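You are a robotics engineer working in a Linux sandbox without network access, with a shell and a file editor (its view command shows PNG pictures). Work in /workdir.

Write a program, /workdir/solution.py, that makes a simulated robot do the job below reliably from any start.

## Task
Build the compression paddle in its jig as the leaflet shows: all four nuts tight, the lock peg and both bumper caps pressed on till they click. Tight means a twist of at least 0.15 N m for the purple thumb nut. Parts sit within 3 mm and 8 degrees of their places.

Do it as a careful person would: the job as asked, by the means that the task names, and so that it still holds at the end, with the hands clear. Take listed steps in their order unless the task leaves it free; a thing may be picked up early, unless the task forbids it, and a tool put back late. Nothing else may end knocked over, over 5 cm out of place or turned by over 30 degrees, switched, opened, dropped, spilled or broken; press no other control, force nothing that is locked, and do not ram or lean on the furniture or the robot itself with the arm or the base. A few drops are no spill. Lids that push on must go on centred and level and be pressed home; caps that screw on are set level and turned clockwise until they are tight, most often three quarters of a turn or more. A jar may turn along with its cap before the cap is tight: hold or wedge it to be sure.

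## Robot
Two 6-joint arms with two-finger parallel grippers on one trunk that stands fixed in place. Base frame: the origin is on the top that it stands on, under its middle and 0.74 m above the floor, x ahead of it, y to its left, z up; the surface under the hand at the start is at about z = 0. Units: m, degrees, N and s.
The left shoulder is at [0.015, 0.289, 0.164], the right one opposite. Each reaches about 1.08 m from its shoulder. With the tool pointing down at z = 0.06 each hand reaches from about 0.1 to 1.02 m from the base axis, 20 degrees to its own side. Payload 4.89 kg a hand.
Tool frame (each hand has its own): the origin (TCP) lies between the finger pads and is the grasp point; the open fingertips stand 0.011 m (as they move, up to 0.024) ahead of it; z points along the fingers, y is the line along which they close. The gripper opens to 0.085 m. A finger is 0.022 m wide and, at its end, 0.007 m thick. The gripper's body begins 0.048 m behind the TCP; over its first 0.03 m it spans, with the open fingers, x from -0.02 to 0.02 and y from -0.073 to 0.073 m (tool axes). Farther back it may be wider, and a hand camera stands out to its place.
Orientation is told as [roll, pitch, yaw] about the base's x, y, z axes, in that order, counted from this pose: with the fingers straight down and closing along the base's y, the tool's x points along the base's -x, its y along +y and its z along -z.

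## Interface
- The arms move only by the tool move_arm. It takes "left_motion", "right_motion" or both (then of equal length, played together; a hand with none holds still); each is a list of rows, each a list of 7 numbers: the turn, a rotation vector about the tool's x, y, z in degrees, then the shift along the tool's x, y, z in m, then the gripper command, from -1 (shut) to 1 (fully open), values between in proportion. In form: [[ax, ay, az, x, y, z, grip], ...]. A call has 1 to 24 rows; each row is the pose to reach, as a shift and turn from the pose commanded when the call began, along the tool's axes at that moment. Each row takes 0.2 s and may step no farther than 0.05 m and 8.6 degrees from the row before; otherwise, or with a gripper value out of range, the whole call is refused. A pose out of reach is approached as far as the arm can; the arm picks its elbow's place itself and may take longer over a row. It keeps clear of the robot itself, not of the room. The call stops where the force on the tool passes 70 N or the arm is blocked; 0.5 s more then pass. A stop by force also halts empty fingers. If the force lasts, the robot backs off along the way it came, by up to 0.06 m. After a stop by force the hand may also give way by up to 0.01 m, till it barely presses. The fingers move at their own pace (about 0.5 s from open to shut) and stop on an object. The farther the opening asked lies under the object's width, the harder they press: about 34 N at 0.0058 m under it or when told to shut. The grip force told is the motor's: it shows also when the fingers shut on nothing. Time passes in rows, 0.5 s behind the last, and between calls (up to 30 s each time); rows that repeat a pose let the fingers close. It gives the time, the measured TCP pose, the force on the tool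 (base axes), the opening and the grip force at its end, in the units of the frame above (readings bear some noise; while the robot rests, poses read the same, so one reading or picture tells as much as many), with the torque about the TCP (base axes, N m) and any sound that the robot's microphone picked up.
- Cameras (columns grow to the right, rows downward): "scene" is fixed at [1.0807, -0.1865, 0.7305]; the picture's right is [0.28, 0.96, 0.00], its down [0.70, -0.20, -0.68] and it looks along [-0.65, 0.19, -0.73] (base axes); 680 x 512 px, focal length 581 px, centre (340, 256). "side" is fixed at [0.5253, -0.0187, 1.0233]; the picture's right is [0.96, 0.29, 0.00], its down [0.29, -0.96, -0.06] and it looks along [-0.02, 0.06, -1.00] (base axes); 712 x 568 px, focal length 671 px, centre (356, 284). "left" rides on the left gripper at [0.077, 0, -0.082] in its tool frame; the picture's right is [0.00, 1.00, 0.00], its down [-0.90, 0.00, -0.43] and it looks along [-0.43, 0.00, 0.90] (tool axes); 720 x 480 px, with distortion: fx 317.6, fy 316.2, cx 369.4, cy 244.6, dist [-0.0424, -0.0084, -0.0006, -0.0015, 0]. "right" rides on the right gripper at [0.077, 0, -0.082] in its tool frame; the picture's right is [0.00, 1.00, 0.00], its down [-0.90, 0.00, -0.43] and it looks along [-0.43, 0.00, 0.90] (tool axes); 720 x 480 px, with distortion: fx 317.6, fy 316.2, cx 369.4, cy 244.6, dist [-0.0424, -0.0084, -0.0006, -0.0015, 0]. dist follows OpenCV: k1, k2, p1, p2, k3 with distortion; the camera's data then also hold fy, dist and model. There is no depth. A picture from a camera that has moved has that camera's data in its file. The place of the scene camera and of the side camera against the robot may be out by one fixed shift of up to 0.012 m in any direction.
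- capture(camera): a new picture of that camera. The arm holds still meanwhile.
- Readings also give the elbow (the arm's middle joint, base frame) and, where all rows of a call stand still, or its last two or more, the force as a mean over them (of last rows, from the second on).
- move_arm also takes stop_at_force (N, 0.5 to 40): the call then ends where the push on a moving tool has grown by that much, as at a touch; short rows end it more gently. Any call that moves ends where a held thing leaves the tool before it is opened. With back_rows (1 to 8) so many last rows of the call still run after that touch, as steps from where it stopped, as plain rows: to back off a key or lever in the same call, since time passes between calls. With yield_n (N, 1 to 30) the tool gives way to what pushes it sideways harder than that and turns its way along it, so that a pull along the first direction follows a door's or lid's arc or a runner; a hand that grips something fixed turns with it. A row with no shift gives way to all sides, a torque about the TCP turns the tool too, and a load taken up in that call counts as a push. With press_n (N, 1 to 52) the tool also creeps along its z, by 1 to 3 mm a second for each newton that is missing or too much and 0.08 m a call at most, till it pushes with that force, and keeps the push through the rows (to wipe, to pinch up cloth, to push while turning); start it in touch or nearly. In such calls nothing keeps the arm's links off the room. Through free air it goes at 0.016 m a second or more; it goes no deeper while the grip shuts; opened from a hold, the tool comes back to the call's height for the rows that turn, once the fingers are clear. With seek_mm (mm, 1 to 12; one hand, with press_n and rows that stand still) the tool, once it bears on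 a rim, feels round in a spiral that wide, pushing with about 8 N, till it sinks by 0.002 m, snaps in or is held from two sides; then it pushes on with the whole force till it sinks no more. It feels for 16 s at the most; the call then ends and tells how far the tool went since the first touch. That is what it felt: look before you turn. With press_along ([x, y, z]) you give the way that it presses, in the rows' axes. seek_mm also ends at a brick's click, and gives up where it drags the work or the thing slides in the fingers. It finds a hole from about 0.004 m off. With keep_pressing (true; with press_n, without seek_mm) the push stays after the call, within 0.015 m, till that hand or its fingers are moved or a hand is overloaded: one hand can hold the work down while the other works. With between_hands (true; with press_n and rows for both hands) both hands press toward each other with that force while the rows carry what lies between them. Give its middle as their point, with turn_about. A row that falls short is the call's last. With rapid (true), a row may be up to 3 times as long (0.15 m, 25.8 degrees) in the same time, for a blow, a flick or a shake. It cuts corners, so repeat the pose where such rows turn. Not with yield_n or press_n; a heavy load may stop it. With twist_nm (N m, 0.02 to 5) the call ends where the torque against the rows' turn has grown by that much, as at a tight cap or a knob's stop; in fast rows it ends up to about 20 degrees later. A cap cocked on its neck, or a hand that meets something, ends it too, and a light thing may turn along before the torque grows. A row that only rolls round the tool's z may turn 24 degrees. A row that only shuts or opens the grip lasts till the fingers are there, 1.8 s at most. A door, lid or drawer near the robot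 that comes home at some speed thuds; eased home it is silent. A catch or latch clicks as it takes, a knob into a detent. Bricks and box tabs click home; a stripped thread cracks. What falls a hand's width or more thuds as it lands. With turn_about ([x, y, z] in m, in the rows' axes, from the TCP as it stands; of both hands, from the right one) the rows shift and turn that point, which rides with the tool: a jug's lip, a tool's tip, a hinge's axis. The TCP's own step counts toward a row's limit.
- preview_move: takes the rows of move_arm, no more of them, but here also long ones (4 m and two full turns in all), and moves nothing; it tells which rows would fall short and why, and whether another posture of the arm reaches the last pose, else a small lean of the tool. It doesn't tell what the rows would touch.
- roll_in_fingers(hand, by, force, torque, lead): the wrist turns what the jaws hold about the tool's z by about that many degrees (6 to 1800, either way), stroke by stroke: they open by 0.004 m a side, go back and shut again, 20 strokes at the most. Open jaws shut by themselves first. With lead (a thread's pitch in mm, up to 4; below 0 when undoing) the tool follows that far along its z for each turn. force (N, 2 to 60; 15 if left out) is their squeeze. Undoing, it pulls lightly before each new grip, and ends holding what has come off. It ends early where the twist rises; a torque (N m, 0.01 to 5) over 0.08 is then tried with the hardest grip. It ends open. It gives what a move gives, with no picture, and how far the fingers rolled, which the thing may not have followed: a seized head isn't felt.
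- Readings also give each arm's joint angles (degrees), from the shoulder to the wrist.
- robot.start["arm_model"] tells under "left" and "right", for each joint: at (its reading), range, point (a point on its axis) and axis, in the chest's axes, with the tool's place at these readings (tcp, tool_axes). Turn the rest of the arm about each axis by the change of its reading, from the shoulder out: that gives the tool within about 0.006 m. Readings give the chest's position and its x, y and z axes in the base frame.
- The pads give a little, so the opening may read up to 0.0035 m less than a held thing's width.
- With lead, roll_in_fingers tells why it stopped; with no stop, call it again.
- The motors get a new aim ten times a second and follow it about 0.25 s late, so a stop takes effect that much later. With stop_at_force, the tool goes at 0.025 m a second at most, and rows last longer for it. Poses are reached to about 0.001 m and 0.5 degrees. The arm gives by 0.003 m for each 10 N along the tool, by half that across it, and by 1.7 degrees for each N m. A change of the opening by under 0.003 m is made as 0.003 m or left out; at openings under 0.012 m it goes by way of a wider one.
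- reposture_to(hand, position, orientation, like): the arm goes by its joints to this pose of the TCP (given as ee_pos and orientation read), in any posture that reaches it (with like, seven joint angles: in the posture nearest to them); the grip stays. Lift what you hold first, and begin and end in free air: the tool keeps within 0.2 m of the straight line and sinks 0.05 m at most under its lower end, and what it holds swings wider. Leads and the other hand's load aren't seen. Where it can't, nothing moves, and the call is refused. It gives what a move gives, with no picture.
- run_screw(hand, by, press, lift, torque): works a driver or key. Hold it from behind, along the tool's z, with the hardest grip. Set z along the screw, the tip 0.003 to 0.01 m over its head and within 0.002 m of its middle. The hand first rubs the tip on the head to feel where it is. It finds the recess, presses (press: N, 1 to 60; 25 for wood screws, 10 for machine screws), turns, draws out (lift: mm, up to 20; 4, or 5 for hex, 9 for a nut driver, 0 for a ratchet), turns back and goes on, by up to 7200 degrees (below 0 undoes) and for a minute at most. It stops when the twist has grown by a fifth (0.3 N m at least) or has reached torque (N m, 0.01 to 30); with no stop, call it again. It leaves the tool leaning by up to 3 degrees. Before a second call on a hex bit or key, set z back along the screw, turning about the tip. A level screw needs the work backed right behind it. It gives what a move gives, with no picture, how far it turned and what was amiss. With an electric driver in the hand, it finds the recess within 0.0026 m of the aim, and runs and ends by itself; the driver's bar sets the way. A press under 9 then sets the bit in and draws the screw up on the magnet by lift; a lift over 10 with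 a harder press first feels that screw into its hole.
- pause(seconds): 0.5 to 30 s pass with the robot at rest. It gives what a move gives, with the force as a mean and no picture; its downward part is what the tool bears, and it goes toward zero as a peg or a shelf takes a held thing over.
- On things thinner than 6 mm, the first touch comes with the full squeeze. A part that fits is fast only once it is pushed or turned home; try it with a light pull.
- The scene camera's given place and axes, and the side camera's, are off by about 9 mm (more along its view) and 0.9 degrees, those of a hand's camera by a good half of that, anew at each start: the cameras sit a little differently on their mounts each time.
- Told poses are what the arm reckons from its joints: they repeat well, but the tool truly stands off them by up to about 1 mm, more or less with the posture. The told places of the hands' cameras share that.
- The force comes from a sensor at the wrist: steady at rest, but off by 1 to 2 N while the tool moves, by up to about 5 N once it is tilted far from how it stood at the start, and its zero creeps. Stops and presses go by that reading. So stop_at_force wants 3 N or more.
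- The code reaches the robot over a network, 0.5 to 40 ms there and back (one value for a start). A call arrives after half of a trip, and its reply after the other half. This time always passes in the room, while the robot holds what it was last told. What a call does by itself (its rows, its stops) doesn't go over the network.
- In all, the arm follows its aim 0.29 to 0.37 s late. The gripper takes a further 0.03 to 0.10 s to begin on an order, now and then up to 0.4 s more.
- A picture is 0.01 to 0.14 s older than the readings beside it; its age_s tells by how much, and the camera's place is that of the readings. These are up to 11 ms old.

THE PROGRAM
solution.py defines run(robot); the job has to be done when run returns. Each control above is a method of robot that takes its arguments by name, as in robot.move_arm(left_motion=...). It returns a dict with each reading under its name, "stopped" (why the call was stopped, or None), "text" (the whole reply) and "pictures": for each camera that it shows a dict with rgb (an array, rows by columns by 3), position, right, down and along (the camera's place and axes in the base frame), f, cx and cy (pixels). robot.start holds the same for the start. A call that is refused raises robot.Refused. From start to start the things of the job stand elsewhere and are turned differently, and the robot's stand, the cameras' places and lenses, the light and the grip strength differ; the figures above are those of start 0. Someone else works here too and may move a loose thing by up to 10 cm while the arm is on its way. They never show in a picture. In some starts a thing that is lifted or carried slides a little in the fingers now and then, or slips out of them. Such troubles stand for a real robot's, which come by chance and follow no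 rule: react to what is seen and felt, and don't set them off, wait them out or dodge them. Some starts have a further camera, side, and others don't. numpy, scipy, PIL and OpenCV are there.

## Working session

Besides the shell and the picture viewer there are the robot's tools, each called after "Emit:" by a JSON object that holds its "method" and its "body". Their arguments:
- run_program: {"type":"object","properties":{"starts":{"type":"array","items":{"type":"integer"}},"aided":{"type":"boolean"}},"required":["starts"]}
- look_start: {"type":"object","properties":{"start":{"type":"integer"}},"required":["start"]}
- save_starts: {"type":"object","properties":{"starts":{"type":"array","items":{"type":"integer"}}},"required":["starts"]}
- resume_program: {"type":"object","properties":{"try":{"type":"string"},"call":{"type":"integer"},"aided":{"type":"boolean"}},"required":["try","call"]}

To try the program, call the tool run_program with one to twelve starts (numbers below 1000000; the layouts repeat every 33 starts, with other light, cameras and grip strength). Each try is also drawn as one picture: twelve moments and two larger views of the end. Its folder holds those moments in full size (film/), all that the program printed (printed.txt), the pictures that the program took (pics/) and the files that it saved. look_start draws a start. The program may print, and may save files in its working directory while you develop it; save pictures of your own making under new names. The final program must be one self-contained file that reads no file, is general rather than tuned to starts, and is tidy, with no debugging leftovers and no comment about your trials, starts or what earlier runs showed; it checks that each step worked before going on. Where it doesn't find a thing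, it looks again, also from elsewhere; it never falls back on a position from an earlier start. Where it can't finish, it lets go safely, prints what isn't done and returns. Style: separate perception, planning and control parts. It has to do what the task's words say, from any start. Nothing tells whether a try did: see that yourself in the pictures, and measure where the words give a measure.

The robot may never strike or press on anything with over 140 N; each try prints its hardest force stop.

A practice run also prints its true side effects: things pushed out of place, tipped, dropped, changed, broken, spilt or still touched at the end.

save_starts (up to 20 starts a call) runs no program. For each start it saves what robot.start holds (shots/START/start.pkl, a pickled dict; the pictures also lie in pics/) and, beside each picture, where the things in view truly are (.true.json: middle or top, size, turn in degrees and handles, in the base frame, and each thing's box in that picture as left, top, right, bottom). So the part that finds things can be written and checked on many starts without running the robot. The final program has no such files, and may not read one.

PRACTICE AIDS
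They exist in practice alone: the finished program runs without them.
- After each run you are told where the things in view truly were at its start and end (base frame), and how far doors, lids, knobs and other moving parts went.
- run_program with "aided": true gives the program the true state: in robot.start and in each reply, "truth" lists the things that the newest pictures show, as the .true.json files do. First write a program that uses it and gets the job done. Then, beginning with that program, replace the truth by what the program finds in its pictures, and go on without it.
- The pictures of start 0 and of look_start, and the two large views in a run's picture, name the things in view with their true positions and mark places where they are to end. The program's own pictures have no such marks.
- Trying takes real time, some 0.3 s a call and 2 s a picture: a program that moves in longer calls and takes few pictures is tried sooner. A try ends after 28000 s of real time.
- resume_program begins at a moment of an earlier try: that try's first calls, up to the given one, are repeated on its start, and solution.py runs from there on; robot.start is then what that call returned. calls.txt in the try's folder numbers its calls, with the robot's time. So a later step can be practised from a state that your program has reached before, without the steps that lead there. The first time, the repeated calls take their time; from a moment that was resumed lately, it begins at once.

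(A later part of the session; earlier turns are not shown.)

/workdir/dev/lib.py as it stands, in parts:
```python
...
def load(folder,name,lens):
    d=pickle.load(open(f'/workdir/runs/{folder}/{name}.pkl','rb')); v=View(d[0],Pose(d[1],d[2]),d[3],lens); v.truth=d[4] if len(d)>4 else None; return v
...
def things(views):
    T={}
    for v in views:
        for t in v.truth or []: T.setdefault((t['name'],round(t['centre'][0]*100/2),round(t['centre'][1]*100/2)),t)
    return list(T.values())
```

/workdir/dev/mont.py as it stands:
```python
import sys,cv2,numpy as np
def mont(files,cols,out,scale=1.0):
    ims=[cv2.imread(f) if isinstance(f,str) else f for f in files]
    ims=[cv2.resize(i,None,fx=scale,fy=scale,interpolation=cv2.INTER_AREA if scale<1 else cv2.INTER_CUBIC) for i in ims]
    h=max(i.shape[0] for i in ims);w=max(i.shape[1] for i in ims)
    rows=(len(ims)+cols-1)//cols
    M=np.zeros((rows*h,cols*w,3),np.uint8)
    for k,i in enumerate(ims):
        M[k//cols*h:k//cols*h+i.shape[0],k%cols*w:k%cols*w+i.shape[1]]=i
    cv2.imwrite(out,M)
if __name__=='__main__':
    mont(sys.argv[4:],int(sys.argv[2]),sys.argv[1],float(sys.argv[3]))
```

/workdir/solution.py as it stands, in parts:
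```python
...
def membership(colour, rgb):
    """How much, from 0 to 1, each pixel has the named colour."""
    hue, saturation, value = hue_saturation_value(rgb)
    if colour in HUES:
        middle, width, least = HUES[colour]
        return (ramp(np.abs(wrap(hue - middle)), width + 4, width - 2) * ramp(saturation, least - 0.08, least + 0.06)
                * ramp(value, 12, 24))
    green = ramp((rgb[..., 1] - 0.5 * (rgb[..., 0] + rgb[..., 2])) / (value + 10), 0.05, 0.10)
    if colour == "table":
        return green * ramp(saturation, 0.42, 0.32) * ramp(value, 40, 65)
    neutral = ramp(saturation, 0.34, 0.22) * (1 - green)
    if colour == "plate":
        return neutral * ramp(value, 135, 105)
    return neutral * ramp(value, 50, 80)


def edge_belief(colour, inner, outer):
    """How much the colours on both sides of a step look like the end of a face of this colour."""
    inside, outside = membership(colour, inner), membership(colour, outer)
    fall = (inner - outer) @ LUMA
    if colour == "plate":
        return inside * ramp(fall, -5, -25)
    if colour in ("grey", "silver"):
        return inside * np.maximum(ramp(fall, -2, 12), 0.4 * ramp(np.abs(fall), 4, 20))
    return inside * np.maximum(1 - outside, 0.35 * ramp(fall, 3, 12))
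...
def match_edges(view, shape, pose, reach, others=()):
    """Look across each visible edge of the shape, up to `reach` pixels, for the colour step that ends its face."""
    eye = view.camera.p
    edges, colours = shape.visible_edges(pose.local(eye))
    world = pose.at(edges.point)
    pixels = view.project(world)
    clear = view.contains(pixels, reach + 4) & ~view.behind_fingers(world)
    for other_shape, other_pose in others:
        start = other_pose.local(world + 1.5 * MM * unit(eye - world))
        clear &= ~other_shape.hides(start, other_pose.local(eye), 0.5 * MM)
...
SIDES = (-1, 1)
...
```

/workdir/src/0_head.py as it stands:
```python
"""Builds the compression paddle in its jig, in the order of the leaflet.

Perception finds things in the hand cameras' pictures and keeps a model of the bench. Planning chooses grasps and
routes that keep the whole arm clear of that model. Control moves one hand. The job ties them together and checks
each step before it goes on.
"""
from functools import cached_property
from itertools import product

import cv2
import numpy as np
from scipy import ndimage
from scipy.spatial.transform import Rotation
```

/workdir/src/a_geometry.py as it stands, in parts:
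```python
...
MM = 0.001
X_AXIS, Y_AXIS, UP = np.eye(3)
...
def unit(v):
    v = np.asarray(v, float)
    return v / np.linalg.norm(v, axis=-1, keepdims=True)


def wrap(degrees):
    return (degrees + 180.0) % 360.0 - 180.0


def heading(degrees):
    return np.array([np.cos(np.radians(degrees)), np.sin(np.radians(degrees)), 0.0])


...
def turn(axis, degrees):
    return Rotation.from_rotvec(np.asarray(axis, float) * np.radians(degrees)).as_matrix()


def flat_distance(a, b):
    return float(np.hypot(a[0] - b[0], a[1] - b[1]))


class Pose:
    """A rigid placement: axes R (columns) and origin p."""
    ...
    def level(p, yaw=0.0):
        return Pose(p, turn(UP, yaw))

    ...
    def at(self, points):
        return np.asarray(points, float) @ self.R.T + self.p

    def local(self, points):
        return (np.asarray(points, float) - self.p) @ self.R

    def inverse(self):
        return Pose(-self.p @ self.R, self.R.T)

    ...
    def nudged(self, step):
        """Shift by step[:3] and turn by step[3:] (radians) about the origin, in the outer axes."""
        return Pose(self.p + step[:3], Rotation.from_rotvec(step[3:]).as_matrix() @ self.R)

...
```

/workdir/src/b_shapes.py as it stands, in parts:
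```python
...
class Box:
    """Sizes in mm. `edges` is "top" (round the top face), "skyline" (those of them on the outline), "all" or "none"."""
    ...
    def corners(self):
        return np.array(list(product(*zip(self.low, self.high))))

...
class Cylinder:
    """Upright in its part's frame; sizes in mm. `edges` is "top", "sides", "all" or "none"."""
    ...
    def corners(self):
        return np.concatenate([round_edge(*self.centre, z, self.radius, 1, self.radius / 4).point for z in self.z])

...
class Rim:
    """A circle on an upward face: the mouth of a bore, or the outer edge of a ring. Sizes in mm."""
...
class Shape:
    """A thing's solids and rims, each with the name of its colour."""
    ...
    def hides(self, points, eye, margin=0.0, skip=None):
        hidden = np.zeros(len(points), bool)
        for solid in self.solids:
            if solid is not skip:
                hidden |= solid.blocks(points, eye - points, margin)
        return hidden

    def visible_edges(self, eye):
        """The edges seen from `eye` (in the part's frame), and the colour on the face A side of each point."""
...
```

```bash
cd /workdir && rm -rf .git && cat > src/bb_colour.py <<'E'


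# ---------------------------------------------------------------------------
# Perception: colours, balanced on the green table top
# ---------------------------------------------------------------------------
TABLE_RGB = np.array([125.0, 152.0, 138.0])
LUMA = np.array([0.299, 0.587, 0.114])
HUES = {  # middle hue, half width, least saturation
    "orange": (22, 11, 0.50),
    "red": (358, 12, 0.52),
    "yellow": (49, 12, 0.48),
    "teal": (176, 14, 0.42),
    "purple": (312, 36, 0.24),
    "blue": (216, 15, 0.33),
}


def ramp(value, zero, one):
    return np.clip((value - zero) / (one - zero), 0, 1)


def table_gain(pictures):
    """The factors for red, green and blue that give the table its standard colour."""
    pixels = np.concatenate([rgb[::6, ::6].reshape(-1, 3) for rgb in pictures]).astype(float)
    red, green, blue = pixels.T
    chosen = (green > 1.08 * red) & (green > blue) & (red > 0.62 * green) & (green > 50)
    return TABLE_RGB / np.median(pixels[chosen], axis=0) if chosen.sum() > 100 else np.ones(3)


def membership(colour, rgb):
    """How much, from 0 to 1, each pixel has the named colour."""
    hsv = cv2.cvtColor(np.ascontiguousarray(rgb, np.float32).reshape(1, -1, 3), cv2.COLOR_RGB2HSV)
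    hue, saturation, value = np.moveaxis(hsv.reshape(rgb.shape), -1, 0)
    if colour in HUES:
        middle, width, least = HUES[colour]
        return (ramp(np.abs(wrap(hue - middle)), width + 4, width - 2) * ramp(saturation, least - 0.08, least + 0.06)
                * ramp(value, 12, 24))
    green = ramp((rgb[..., 1] - 0.5 * (rgb[..., 0] + rgb[..., 2])) / (value + 10), 0.05, 0.10)
    if colour == "table":
        return green * ramp(saturation, 0.42, 0.32) * ramp(value, 35, 55)
    neutral = ramp(saturation, 0.34, 0.22) * (1 - green)
    if colour == "dark":
        return neutral * ramp(value, 135, 105)
    return neutral * ramp(value, 35, 60)


def edge_belief(colour, inner, outer):
    """How much the colours on both sides of a step look like the end of a face of this colour."""
    inside = membership(colour, inner)
    fall = (inner - outer) @ LUMA
    if colour == "dark":
        return inside * ramp(fall, -5, -25)
    if colour == "grey":
        return inside * np.maximum(ramp(fall, -2, 12), 0.4 * ramp(np.abs(fall), 4, 20))
    return inside * np.maximum(1 - membership("grey" if colour == "paper" else colour, outer), 0.35 * ramp(fall, 3, 12))
E
cat > src/c_view.py <<'E'


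# ---------------------------------------------------------------------------
# Perception: pictures of a hand camera
# ---------------------------------------------------------------------------
def fingertip_reach(opening):
    """How far the fingertips stand ahead of the tool's origin."""
    return float(np.interp(opening, [0.0, 0.02, 0.04, 0.06, 0.085], [0.024, 0.024, 0.0225, 0.0188, 0.011]))


def gripper_boxes(opening):
    """The gripper's body and fingers in the tool's frame."""
    gap, ahead = opening / MM / 2, fingertip_reach(opening) / MM
    boxes = [Box((-20, 20), (-58 - gap / 2.8, 58 + gap / 2.8), (-80, -48)), Box((-38, 38), (-42, 42), (-140, -74))]
    for side in SIDES:
        boxes += [Box((-11, 11), (side * gap, side * (gap + 7.5)), (ahead - 38, ahead)),
                  Box((-14, 14), (side * (gap + 4), side * (gap + 16)), (ahead - 40, ahead - 15)),
                  Box((-20, 20), (side * (gap - 1), side * (gap + 32)), (-56, ahead - 37))]
    return boxes


class Lens:
    """A hand camera's place on its tool and its colour balance; both are measured during the job."""
    NOMINAL = Pose([0.077, 0, -0.082], np.c_[Y_AXIS, unit([-0.9026, 0, -0.4305]), unit([-0.4305, 0, 0.9026])])

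    def __init__(self):
        self.mount, self.gain, self.calibrated = self.NOMINAL, np.ones(3), False


class View:
    """One picture, with the pose of the tool and the opening of its fingers."""

    def __init__(self, picture, tool, opening, lens):
        self.raw, self.tool, self.opening, self.lens = picture["rgb"], tool, opening, lens
        self.focal = np.array([picture["f"], picture.get("fy", picture["f"])])
        self.centre = np.array([picture["cx"], picture["cy"]])
        self.dist = np.asarray(picture.get("dist", np.zeros(5)), float)

    @property
    def camera(self):
        return self.tool @ self.lens.mount

    def distort(self, x, y):
        k1, k2, p1, p2, k3 = self.dist
        r2 = np.minimum(x * x + y * y, 2.6)
        radial = 1 + r2 * (k1 + r2 * (k2 + r2 * k3))
        return (x * radial + 2 * p1 * x * y + p2 * (r2 + 2 * x * x),
                y * radial + 2 * p2 * x * y + p1 * (r2 + 2 * y * y))

    def project(self, points, camera=None):
        q = (camera or self.camera).local(points)
        depth = np.maximum(q[..., 2], 0.01)
        return np.stack(self.distort(q[..., 0] / depth, q[..., 1] / depth), -1) * self.focal + self.centre

    def contains(self, pixels, border=3):
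        height, width = self.raw.shape[:2]
        return np.all((pixels > border) & (pixels < np.array([width, height]) - 1 - border), -1)

    def sample(self, pixels):
        """The balanced colours at these pixels."""
        where = [pixels[..., 1], pixels[..., 0]]
        return np.stack([ndimage.map_coordinates(self.raw[..., c], where, float, order=1, mode="nearest")
                         for c in range(3)], -1) * self.lens.gain

    def silhouette(self, solids, pose):
        """The mask of the pixels that these solids cover."""
        mask = np.zeros(self.raw.shape[:2], np.uint8)
        for solid in solids:
            pixels = np.clip(self.project(pose.at(solid.corners())), -4000, 4000)
            cv2.fillConvexPoly(mask, cv2.convexHull(np.round(pixels * 16).astype(np.int32)), 1, cv2.LINE_8, 4)
        return mask

    def open_area(self, screens=()):
        """The mask of the pixels that show neither the gripper nor one of the screens (shape, pose)."""
        covered = cv2.dilate(self.silhouette(gripper_boxes(self.opening), self.tool), np.ones((7, 7), np.uint8))
        for shape, pose in screens:
            covered |= self.silhouette(shape.solids, pose)
        return 1 - covered


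class TopView:
    """Pictures laid onto level planes over a square of the bench, as maps of colours."""

    def __init__(self, views, centre, half, cell, screens=()):
        self.views, self.cell, self.corner = views, cell, np.asarray(centre[:2]) - half
        steps = np.arange(int(2 * half / cell) + 1) * cell
        self.xy = np.stack(np.meshgrid(steps, steps), -1) + self.corner
        self.areas = [view.open_area(screens) for view in views]
        self.planes, self.layers = {}, {}

    def plane(self, z):
        """For each picture, the colours that it shows on the plane and how well it shows them."""
        if z not in self.planes:
            points = np.dstack([self.xy, np.full(self.xy.shape[:2], z)])
            self.planes[z] = []
            for view, area in zip(self.views, self.areas):
                pixels, sight = view.project(points).astype(np.float32), view.camera.p - points
                smooth = cv2.GaussianBlur(view.raw, (0, 0), 0.6)
                weight = (cv2.remap(area, pixels, None, cv2.INTER_NEAREST)
                          * np.maximum(sight[..., 2], 0) ** 2 / (sight ** 2).sum(-1) ** 3)
                self.planes[z].append((cv2.remap(smooth, pixels, None, cv2.INTER_LINEAR), weight.astype(np.float32)))
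        return self.planes[z]

    def seen(self, z):
        return (sum(weight for _, weight in self.plane(z)) > 0).astype(np.float32)

    def layer(self, colour, z):
        """How much each cell has the colour; "bare" is the table or a tray."""
        if colour == "bare":
            return self.layer("table", z) + self.layer("blue", z)
        if (colour, z) not in self.layers:
            total = sum(membership(colour, rgb * view.lens.gain.astype(np.float32)) * weight
                        for view, (rgb, weight) in zip(self.views, self.plane(z)))
            self.layers[colour, z] = total / (sum(weight for _, weight in self.plane(z)) + np.float32(1e-9))
        return self.layers[colour, z]

    def read(self, layer, points):
        cells = (np.atleast_2d(points)[:, :2] - self.corner) / self.cell
        return ndimage.map_coordinates(layer, [cells[:, 1], cells[:, 0]], order=1)

    def mean_over(self, layer, offsets):
        """For each cell, the layer's mean over the points at these offsets from it."""
        cells = np.round(offsets / self.cell).astype(int)
        reach = np.abs(cells).max()
        kernel = np.zeros((2 * reach + 1, 2 * reach + 1), np.float32)
        np.add.at(kernel, (cells[:, 1] + reach, cells[:, 0] + reach), 1 / len(cells))
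        return cv2.filter2D(layer, -1, kernel, borderType=cv2.BORDER_CONSTANT)

    def search(self, pattern, lift=0.0, count=6):
        """The best places of a pattern, as (score, x and y, yaw)."""
        best, best_yaw = np.zeros(self.xy.shape[:2], np.float32), np.zeros(self.xy.shape[:2])
        for yaw in pattern.yaws:
            score = 1.0
            for colour, z, points, zero, one in pattern.zones:
                mean = self.mean_over(self.layer(colour, z * MM + lift), points @ turn(UP, yaw)[:2, :2].T * MM)
                score = score * ramp(mean, zero, one)
            best_yaw[score > best] = yaw
            best = np.maximum(best, score)
        best, found = cv2.GaussianBlur(best, (0, 0), 0.7), []
        while len(found) < count and best.max() > pattern.least:
            cell = np.unravel_index(best.argmax(), best.shape)
            found.append((float(best[cell]), self.xy[cell], float(best_yaw[cell])))
            offsets = (self.xy - self.xy[cell]) @ turn(UP, best_yaw[cell])[:2, :2]
            best[np.all(np.abs(offsets) < np.array(pattern.room) * MM, -1)] = 0
        return found
E
cat > src/d_parts.py <<'E'


# ---------------------------------------------------------------------------
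# Perception: what the things look like (mm; each stands on z = 0 of its own frame)
# ---------------------------------------------------------------------------
class Pattern:
    """A thing's look from above.

    Each zone is (colour, height, points, share that scores 0, share that scores 1); the zones' scores multiply.
    `room` holds the half sizes within which no second one is sought, `least` the lowest score of a find.
    """

    def __init__(self, zones, yaws, room, least):
        self.zones, self.yaws, self.room, self.least = zones, yaws, room, least


def patch(x, y, step=1.0):
    return np.array(list(product(*(np.linspace(a, b, int(abs(b - a) / step) + 1) for a, b in (x, y)))))


def ring(inner, outer, y=0.0):
    points = patch((-outer, outer), (-outer, outer))
    return points[(np.hypot(*points.T) >= inner) & (np.hypot(*points.T) <= outer)] + (0, y)


def frame(x, y, width, step=1.0):
    points = patch((-x - width, x + width), (-y - width, y + width), step)
    return points[(np.abs(points[:, 0]) >= x) | (np.abs(points[:, 1]) >= y)]


def mirrored(points):
    return np.r_[points, points * (-1, 1)]


def spot(colour, radius, height):
    """The pattern of a small round part, standing or lying."""
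    return Pattern([(colour, height, ring(0, 0.85 * radius), 0.1, 1.0),
                    (colour, height, ring(max(1.5 * radius, 15), max(1.5 * radius, 15) + 5), 0.6, 0.0)],
                   [0], (1.4 * radius, 1.4 * radius), 0.25)


def on_leaflet(x, up):
    """The point of the leaflet's sheet that lies `up` above its lower edge, as (x, y) and height."""
    return patch(x, (-up * LEAFLET_SLANT - 2, -up * LEAFLET_SLANT + 2), 2.0)


JIG = Shape(
    ("dark", Box((-95, 95), (-93, 93), (0, 8.75), "skyline", 3.0, 5.0)),
    ("orange", Rim(0, -43, 44.7, 17, bore=False, spacing=3.0)),
    ("orange", Cylinder(0, -43, 44.7, (9, 17), "none")),
    *(("orange", Box((s * 51, s * 69), y, (9, 35), "none")) for s in SIDES for y in ((-61, -55), (-31, -25))),
    *(("orange", Box((s * 50, s * 82), (30, 84), (9, 19.5), "none")) for s in SIDES), spacing=6.0)
JIG_PATTERN = Pattern([("dark", 9, patch((-85, 85), (-83, 83), 4.0), 0.2, 0.9),
                       ("bare", 9, frame(105, 103, 8, 4.0), 0.0, 1.0),
                       ("orange", 17, ring(36, 49, -43), 0.0, 0.4)], range(0, 360, 4), (90, 90), 0.1)

TRAY_FLOOR = 4 * MM
TRAY = Shape(*(("blue", Box((s * 106.5, s * 110), (-140, 140), (0, 12), "skyline", 4.0, 12.0)) for s in SIDES),
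             *(("blue", Box((-110, 110), (s * 136.5, s * 140), (0, 12), "skyline", 4.0, 12.0)) for s in SIDES))
TRAY_OUTLINE = Shape(("blue", Box((-110, 110), (-140, 140), (0, 12), "skyline", 4.0, 14.0)))
TRAY_PATTERN = Pattern([("blue", 12, frame(96, 126, 10, 2.0), 0.0, 1.0), ("blue", 12, frame(114, 144, 10, 2.0), 0.8, 0.0)],
                       range(0, 180, 3), (150, 180), 0.35)

LEAFLET_LEAN = 26.8
LEAFLET_SLANT = np.tan(np.radians(LEAFLET_LEAN))
SHEET = Shape(("paper", Box((-210, 210), (-297, 0), (-1, 0), "top", 5.0, 5.0)), spacing=12.0)
SHEET_ON_LEAFLET = Pose(R=turn(X_AXIS, LEAFLET_LEAN - 90))
LEAFLET_PATTERN = Pattern(
    [("grey", 12, on_leaflet((-205, 205), 12), 0.2, 1.0), ("grey", 60, on_leaflet((-205, 205), 60), 0.2, 1.0),
     ("bare", 0, patch((-205, 205), (6, 16), 2.0), 0.0, 1.0), ("table", 12, mirrored(on_leaflet((218, 240), 12)), 0.0, 1.0)],
    range(0, 360, 3), (200, 100), 0.1)

BLOCK_SHAPE = Shape(
    ("grey", Box((-75, 75), (-20, 20), (0, 28), "top")),
    *(("grey", Rim(s * 30, 0, 6.45, 28)) for s in SIDES),
    *(("grey", Cylinder(s * 60, 0, 3, (28, 46), "none")) for s in SIDES),
    ("grey", Cylinder(0, 0, 4, (28, 36), "none")))
BLOCK_PATTERN = Pattern([("grey", 28, patch((-73, 73), (-18, 18), 2.0), 0.5, 1.0), ("grey", 28, frame(79, 24, 8, 2.0), 0.7, 0.0),
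                         ("bare", 14, frame(88, 33, 8, 2.0), 0.0, 0.6)], range(0, 180, 3), (90, 35), 0.2)

CUP_SHAPE = Shape(
    *(("purple", Box((s * 38, s * 70.8), (-10.9, 10.9), (18, 28), spacing=1.2)) for s in SIDES),
    *(("grey", Cylinder(s * 60, 0, 3, (28, 46), "none")) for s in SIDES),
    ("clear", Cylinder(0, 0, 40, (0, 28), "none")))
CUP_PATTERN = Pattern([("purple", 28, patch((42, 69), (-9, 9)), 0.2, 0.9), ("purple", 28, patch((-69, -42), (-9, 9)), 0.2, 0.9),
                       ("purple", 28, ring(0, 32), 0.5, 0.0),
                       ("purple", 28, mirrored(frame(16, 16, 6) + (60, 0)), 0.7, 0.1)], range(0, 180, 3), (90, 60), 0.2)

ARM_SHAPE = Shape(
    ("grey", Box((-9.05, 9.05), (-78.9, 78.9), (0, 12), "top", 1.5)),
    ("grey", Rim(0, 64.75, 3.7, 12, spacing=0.7)),
    ("grey", Rim(0, -35.25, 3.7, 12, spacing=0.7)),
    ("grey", Cylinder(0, -68.75, 4, (12, 20), "none")))
ARM_PATTERN = Pattern([("grey", 12, patch((-7, 7), (-77, 77)), 0.3, 1.0), ("grey", 12, frame(12, 82, 6), 0.5, 0.0),
                       ("grey", 12, patch((-7, 7), (83, 91)), 1.3, 0.0), ("grey", 12, patch((-7, 7), (-91, -83)), 1.3, 0.0),
                       ("bare", 6, frame(15, 85, 6), 0.0, 0.6)], range(0, 180, 2), (15, 100), 0.15)

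NUT_SHAPE = Shape(("purple", Cylinder(0, 0, 12, (0, 14))), ("purple", Rim(0, 0, 3.2, 14, spacing=0.7)))
CAP_SHAPE = Shape(("teal", Cylinder(0, 0, 8.45, (0, 14))))
RED_PIN_SHAPE, YELLOW_PIN_SHAPE = (Shape((colour, Cylinder(0, 0, 6, (0, 24)))) for colour in ("red", "yellow"))

PEG_SHAPE = Shape(("grey", Cylinder(0, 0, 9, (0, 14.5), "none")), ("grey", Cylinder(0, 0, 5, (14.5, 21.5), "none")),
                  ("grey", Cylinder(0, 0, 8, (21.5, 26.5), "top")), ("grey", Cylinder(0, 0, 5, (26.5, 30), "top", 0.6)))
LYING_PEG_PATTERN = Pattern(
    [("grey", 16, patch((-14, -2), (-5.5, 5.5)), 0.2, 1.0), ("grey", 16, patch((0, 13), (-2, 2)), 0.1, 1.0),
     ("grey", 16, patch((8, 11), (-4.5, 4.5)), 0.0, 1.0),
     ("grey", 16, np.r_[patch((1, 5), (5.5, 8)), patch((1, 5), (-8, -5.5))], 1.5, 0.0),
     ("grey", 16, frame(17, 10, 4), 0.6, 0.0), ("bare", 8, frame(19, 13, 6), 0.0, 0.6)], range(0, 360, 6), (22, 15), 0.12)
E
cat > src/e_fit.py <<'E'


# ---------------------------------------------------------------------------
# Perception: fitting a shape's edges to pictures
# ---------------------------------------------------------------------------
class Matches:
    """Model points (in the thing's frame) with the picture's edge found for each."""

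    def __init__(self, view, points, pixels, normals, weights, looked_for):
        self.view, self.points, self.pixels, self.normals = view, points, pixels, normals
        self.weights, self.looked_for = weights, looked_for

    def misfit(self, pose, camera=None):
        return ((self.view.project(pose.at(self.points), camera) - self.pixels) * self.normals).sum(1)


def edges_in_sight(view, shape, pose, border, screens):
    eye = view.camera.p
    edges, colours = shape.visible_edges(pose.local(eye))
    world = pose.at(edges.point)
    clear = view.contains(view.project(world), border)
    gripper = Shape(*(("black", box) for box in gripper_boxes(view.opening)))
    for screen, place in [(gripper, view.tool), *screens]:
        clear &= ~screen.hides(place.local(world + 1.5 * MM * unit(eye - world)), place.local(eye), 0.7 * MM)
    return edges[clear], colours[clear]


def match_edges(view, shape, pose, reach, screens=()):
    """Look across each visible edge of the shape, up to `reach` pixels, for the colour step that ends its face."""
    edges, colours = edges_in_sight(view, shape, pose, reach + 4, screens)
    pixels = view.project(pose.at(edges.point))
    if not len(pixels):
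        return Matches(view, edges.point, pixels, pixels, np.zeros(0), 0)
    tangent = unit(view.project(pose.at(edges.point + 1e-4 * edges.along)) - pixels + 1e-12)
    normal = np.c_[-tangent[:, 1], tangent[:, 0]]
    outward = view.project(pose.at(edges.point + 1e-4 * edges.out)) - pixels
    normal *= np.where((normal * outward).sum(1) < 0, -1, 1)[:, None]

    step, pad = 0.5, 5
    offsets = np.arange(-int(reach / step) - pad, int(reach / step) + pad + 1) * step
    line = pixels[:, None] + offsets[None, :, None] * normal[:, None]
    profile = sum(view.sample(line + k * tangent[:, None]) for k in (-0.8, 0, 0.8)) / 3
    slope = ndimage.gaussian_filter1d(profile, 1.2, axis=1, order=1, mode="nearest") / step
    luma = slope @ LUMA
    strength = np.sqrt(luma ** 2 + 0.35 * ((slope - luma[..., None]) ** 2).sum(-1))
    inner, outer = profile[:, 1:-2 * pad + 1], profile[:, 2 * pad - 1:-1]
    belief = np.zeros(inner.shape[:2])
    for colour in set(colours):
        belief[colours == colour] = edge_belief(colour, inner[colours == colour], outer[colours == colour])
    before, here, after = (strength[:, pad + k:strength.shape[1] - pad + k] for k in (-1, 0, 1))
    score = (here >= before) * (here > after) * belief * here / (here + 8.0) * (here > 1.5)
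    score *= np.exp(-0.5 * (offsets[pad:-pad] / (0.8 * reach)) ** 2)
    rows, best = np.arange(len(score)), score.argmax(1)
    a, b, c = before[rows, best], here[rows, best], after[rows, best]
    shift = offsets[pad:-pad][best] + step * 0.5 * (a - c) / np.minimum(a - 2 * b + c, -1e-6)
    found = score[rows, best] > 0.05
    weights = belief[rows, best] * b / (b + 5.0)
    return Matches(view, edges.point[found], (pixels + shift[:, None] * normal)[found], normal[found],
                   weights[found], len(pixels))


def improve(misfit, unknowns, freedom, weights, reach):
    """Robust Gauss-Newton steps; `freedom` tells how far from zero each unknown may be."""
    residual = misfit(unknowns)
    jacobian = np.stack([(misfit(unknowns + 1e-6 * e) - residual) / 1e-6 for e in np.eye(len(unknowns))], 1)
    step = np.zeros(len(unknowns))
    for scale in np.geomspace(reach, max(0.7, reach / 3), 6):
        left = residual + jacobian @ step
        w = weights / (1 + (left / scale) ** 2) ** 2
        normal = jacobian.T @ (jacobian * w[:, None]) + np.diag(freedom ** -2)
        step -= np.linalg.solve(normal, jacobian.T @ (w * left) + (unknowns + step) * freedom ** -2)
    return unknowns + step


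class Fit:
    """A fitted pose, with the number and the share of the looked-for edge points that agree with it."""

    def __init__(self, pose, agreeing, looked_for):
        self.pose, self.agreeing, self.share = pose, agreeing, agreeing / max(looked_for, 1)


def freedom_of(x=0.0, y=0.0, z=0.0, roll=0.0, pitch=0.0, yaw=0.0):
    """How far a pose may shift (mm) and turn (degrees) in a fit."""
    return np.r_[np.array([x, y, z]) * MM, np.radians([roll, pitch, yaw])] + 1e-7


ON_SURFACE = freedom_of(x=20, y=20, yaw=15)


def fit_pose(views, shape, start, freedom=ON_SURFACE, axes=np.eye(3), reaches=(8, 5, 3, 2), screens=(), pivot=None):
    """Refine a pose by its edges, shifting it along the given axes and turning it about the pivot."""
    pivot = start.p if pivot is None else pivot

    def placed(step):
        R = Rotation.from_rotvec(axes @ step[3:]).as_matrix()
        return Pose(pivot + axes @ step[:3] + R @ (start.p - pivot), R @ start.R)

    def misfit(step):
        return np.concatenate([m.misfit(placed(step)) for m in matches])

    total = np.zeros(6)
    for reach in reaches:
        matches = [match_edges(view, shape, placed(total), reach, screens) for view in views]
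        weights = np.concatenate([m.weights for m in matches])
        if len(weights) < 8:
            return Fit(start, 0, 1)
        total = improve(misfit, total, freedom, weights, reach)
    agreeing = int(((np.abs(misfit(total)) < 1.0) & (weights > 0.15)).sum())
    return Fit(placed(total), agreeing, sum(m.looked_for for m in matches))


def calibrate(views, jig, screens=()):
    """Find the camera's true place on its tool, and the jig's pose, from pictures of the jig taken from all sides."""
    lens = views[0].lens
    freedom = np.r_[freedom_of(5, 5, 5, 1, 1, 1), freedom_of(x=20, y=20, yaw=5)]

    def misfit(step):
        mount, place = lens.NOMINAL.nudged(step[:6]), jig.nudged(step[6:])
        return np.concatenate([m.misfit(place, m.view.tool @ mount) for m in matches])

    total = np.zeros(12)
    rough = [fit_pose([view], JIG, jig, freedom_of(20, 20, 10, yaw=5), reaches=(20, 12, 6, 3), screens=screens)
             for view in views]
    matches = [match_edges(view, JIG, fit.pose, 2, screens) for view, fit in zip(views, rough)]
    for reach in (20, 6, 4, 2, 2):
        total = improve(misfit, total, freedom, np.concatenate([m.weights for m in matches]), reach)
        lens.mount = lens.NOMINAL.nudged(total[:6])
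        matches = [match_edges(view, JIG, jig.nudged(total[6:]), max(2, reach / 2), screens) for view in views]
    return Fit(jig.nudged(total[6:]), int((np.abs(misfit(total)) < 1.0).sum()), sum(m.looked_for for m in matches))
E
sed -i 's/^FINGERS_DOWN = .*/&\nSIDES = (-1, 1)/' src/a_geometry.py; for f in a_geometry b_shapes g_arm h_control; do sed -i '1s/^/\n\n/' src/$f.py; done; sed -i '1d' src/a_geometry.py; sed -i '$d' src/0_head.py
cat > dev/t_survey.py <<'E'
from lib import *
import time
for f in sys.argv[1:]:
    L=Lens(); V=[load(f,f'survey{k}',L) for k in range(6)]; C=[load(f,f'calib{k}',L) for k in range(7)]; L.gain=table_gain([v.raw for v in V]); T=things(V+C)
    def near(name,xy):
        l=[t for t in T if name in t['name']]
        if not l: return 'none'
        t=min(l,key=lambda t:flat_distance(t['centre'],xy)); return '%s y%d'%((np.array(xy[:2])-t['centre'][:2])*1000,t['yaw'])
    t0=time.time(); top=TopView(V[1:],(0.4,-0.03),0.48,4*MM)
    J=top.search(JIG_PATTERN,count=3); print(f,'jig',[(round(s,2),near('jig',p),y) for s,p,y in J],time.time()-t0)
    Lf=top.search(LEAFLET_PATTERN,count=3); print(' leaf',[(round(s,2),near('leaf',p-0.0965*heading(y+90)[:2]),y) for s,p,y in Lf],time.time()-t0)
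    J0=Pose.level((*J[0][1],0),J[0][2]); ref=None
    for name,sub in (('all',V[1:]+C),('4+far',V[1:]+C[:4]),('3b+far',V[1:]+C[4:]),('4',C[:4]),('low',[C[1],C[3],C[5]])):
        L.mount=L.NOMINAL; t0=time.time(); fit=calibrate(sub,J0); m=L.NOMINAL.inverse()@L.mount
        if ref is None: ref=L.mount; print('  mount',(L.mount.p-L.NOMINAL.p)*1000,Rotation.from_matrix(m.R).as_rotvec(degrees=True),'share %.2f'%fit.share,near('jig',fit.pose.p),fit.pose.yaw)
        else: print('   ',name,'tip err',((L.mount@ref.inverse()).at([0,0,.03])-[0,0,.03])*1000,'share %.2f'%fit.share,'%.1fs'%(time.time()-t0))
    L.mount=ref
    print('   per view',[tuple(np.round((fit_pose([v],JIG,fit.pose).pose.p-fit.pose.p)[:2]*1000,1).tolist()) for v in C])
E
cd dev && python3 t_survey.py 011_start1 011_start5 011_start13 011_start18
```

```text
011_start1 jig [(0.87, '[-1. -1.] y-148', 208.0), (0.21, '[-37.  83.] y-148', 20.0)] 1.0768156051635742
 leaf [(0.68, '[-2.71  0.43] y135', 312.0), (0.34, '[281.57 532.71] y135', 138.0), (0.33, '[428.71 381.57] y135', 132.0)] 2.5602457523345947
  mount [-1.26 -3.7   2.45] [ 0.37  0.23 -0.4 ] share 0.97 [-0.13  0.33] y-148 -147.6944978271006
    4+far tip err [0.01 0.07 0.1 ] share 0.98 0.5s
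    3b+far tip err [ 0.07 -0.11 -0.18] share 0.98 0.4s
    4 tip err [-0.04  0.23  0.11] share 0.98 0.3s
    low tip err [-0.05 -0.22  0.03] share 0.97 0.2s
   per view [(0.1, 0.1), (0.0, -0.1), (0.0, 0.1), (-0.0, 0.1), (0.0, 0.2), (0.2, 0.2), (-0.1, 0.2)]
011_start5 jig [(0.87, '[2. 2.] y135', 136.0), (0.18, '[66. 66.] y135', 312.0)] 1.0265686511993408
 leaf [(0.68, '[ 0.29 -0.57] y132', 312.0), (0.3, '[563.71 224.57] y132', 132.0), (0.28, '[208.57 579.71] y132', 138.0)] 2.529381036758423
  mount [-1.65  2.1  -5.14] [ 0.08 -0.35  0.47] share 0.95 [-0.29  0.  ] y135 135.03137105964882
    4+far tip err [ 0.01 -0.01 -0.03] share 0.96 0.5s
    3b+far tip err [0.03 0.16 0.12] share 0.95 0.4s
    4 tip err [-0.03  0.15 -0.01] share 0.97 0.3s
    low tip err [-0.07 -0.21  0.09] share 0.96 0.2s
   per view [(0.1, 0.0), (0.0, 0.1), (-0.1, 0.0), (-0.1, -0.1), (-0.0, 0.3), (0.3, 0.2), (0.2, 0.0)]
011_start13 jig [(0.63, '[-2. 11.] y135', 136.0), (0.11, '[62. 75.] y135', 316.0)] 0.960303783416748
 leaf [(0.48, '[1.29 3.43] y133', 312.0), (0.25, '[257.24 552.24] y133', 135.0), (0.25, '[631.99 176.73] y133', 129.0)] 2.334643602371216
  mount [  0.96   2.56 -10.23] [-0.57  0.67  0.13] share 0.95 [-0.85  0.44] y135 135.0573014973477
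    4+far tip err [ 0.02 -0.08 -0.04] share 0.95 0.5s
    3b+far tip err [-0.09  0.1   0.01] share 0.95 0.4s
    4 tip err [ 0.05  0.33 -0.01] share 0.96 0.3s
    low tip err [0.02 0.09 0.06] share 0.96 0.2s
   per view [(0.1, 0.0), (0.1, 0.1), (0.0, 0.1), (-0.1, -0.1), (0.3, 0.2), (0.1, -0.1), (-0.0, -0.2)]
011_start18 jig [(0.87, '[ 2. -0.] y-53', 312.0), (0.2, '[-70. -56.] y-53', 128.0)] 0.9399712085723877
 leaf [(0.7, '[-0.93  2.44] y123', 303.0), (0.3, '[511.71 339.57] y123', 132.0), (0.3, '[328.57 526.71] y123', 138.0)] 2.2680892944335938
  mount [ 0.19 -5.69  2.4 ] [-0.31  0.68 -0.42] share 0.95 [1.26 0.49] y-53 -52.49770261512757
    4+far tip err [ 0.05 -0.08 -0.03] share 0.93 0.5s
    3b+far tip err [-0.04 -0.01  0.03] share 0.96 0.5s
    4 tip err [ 0.07  0.61 -0.08] share 0.97 0.3s
    low tip err [-0.13 -0.    0.02] share 0.98 0.2s
   per view [(0.3, 0.2), (0.3, 0.2), (0.3, 0.2), (-0.2, -0.1), (0.3, 0.1), (0.1, 0.1), (0.2, 0.1)]
```

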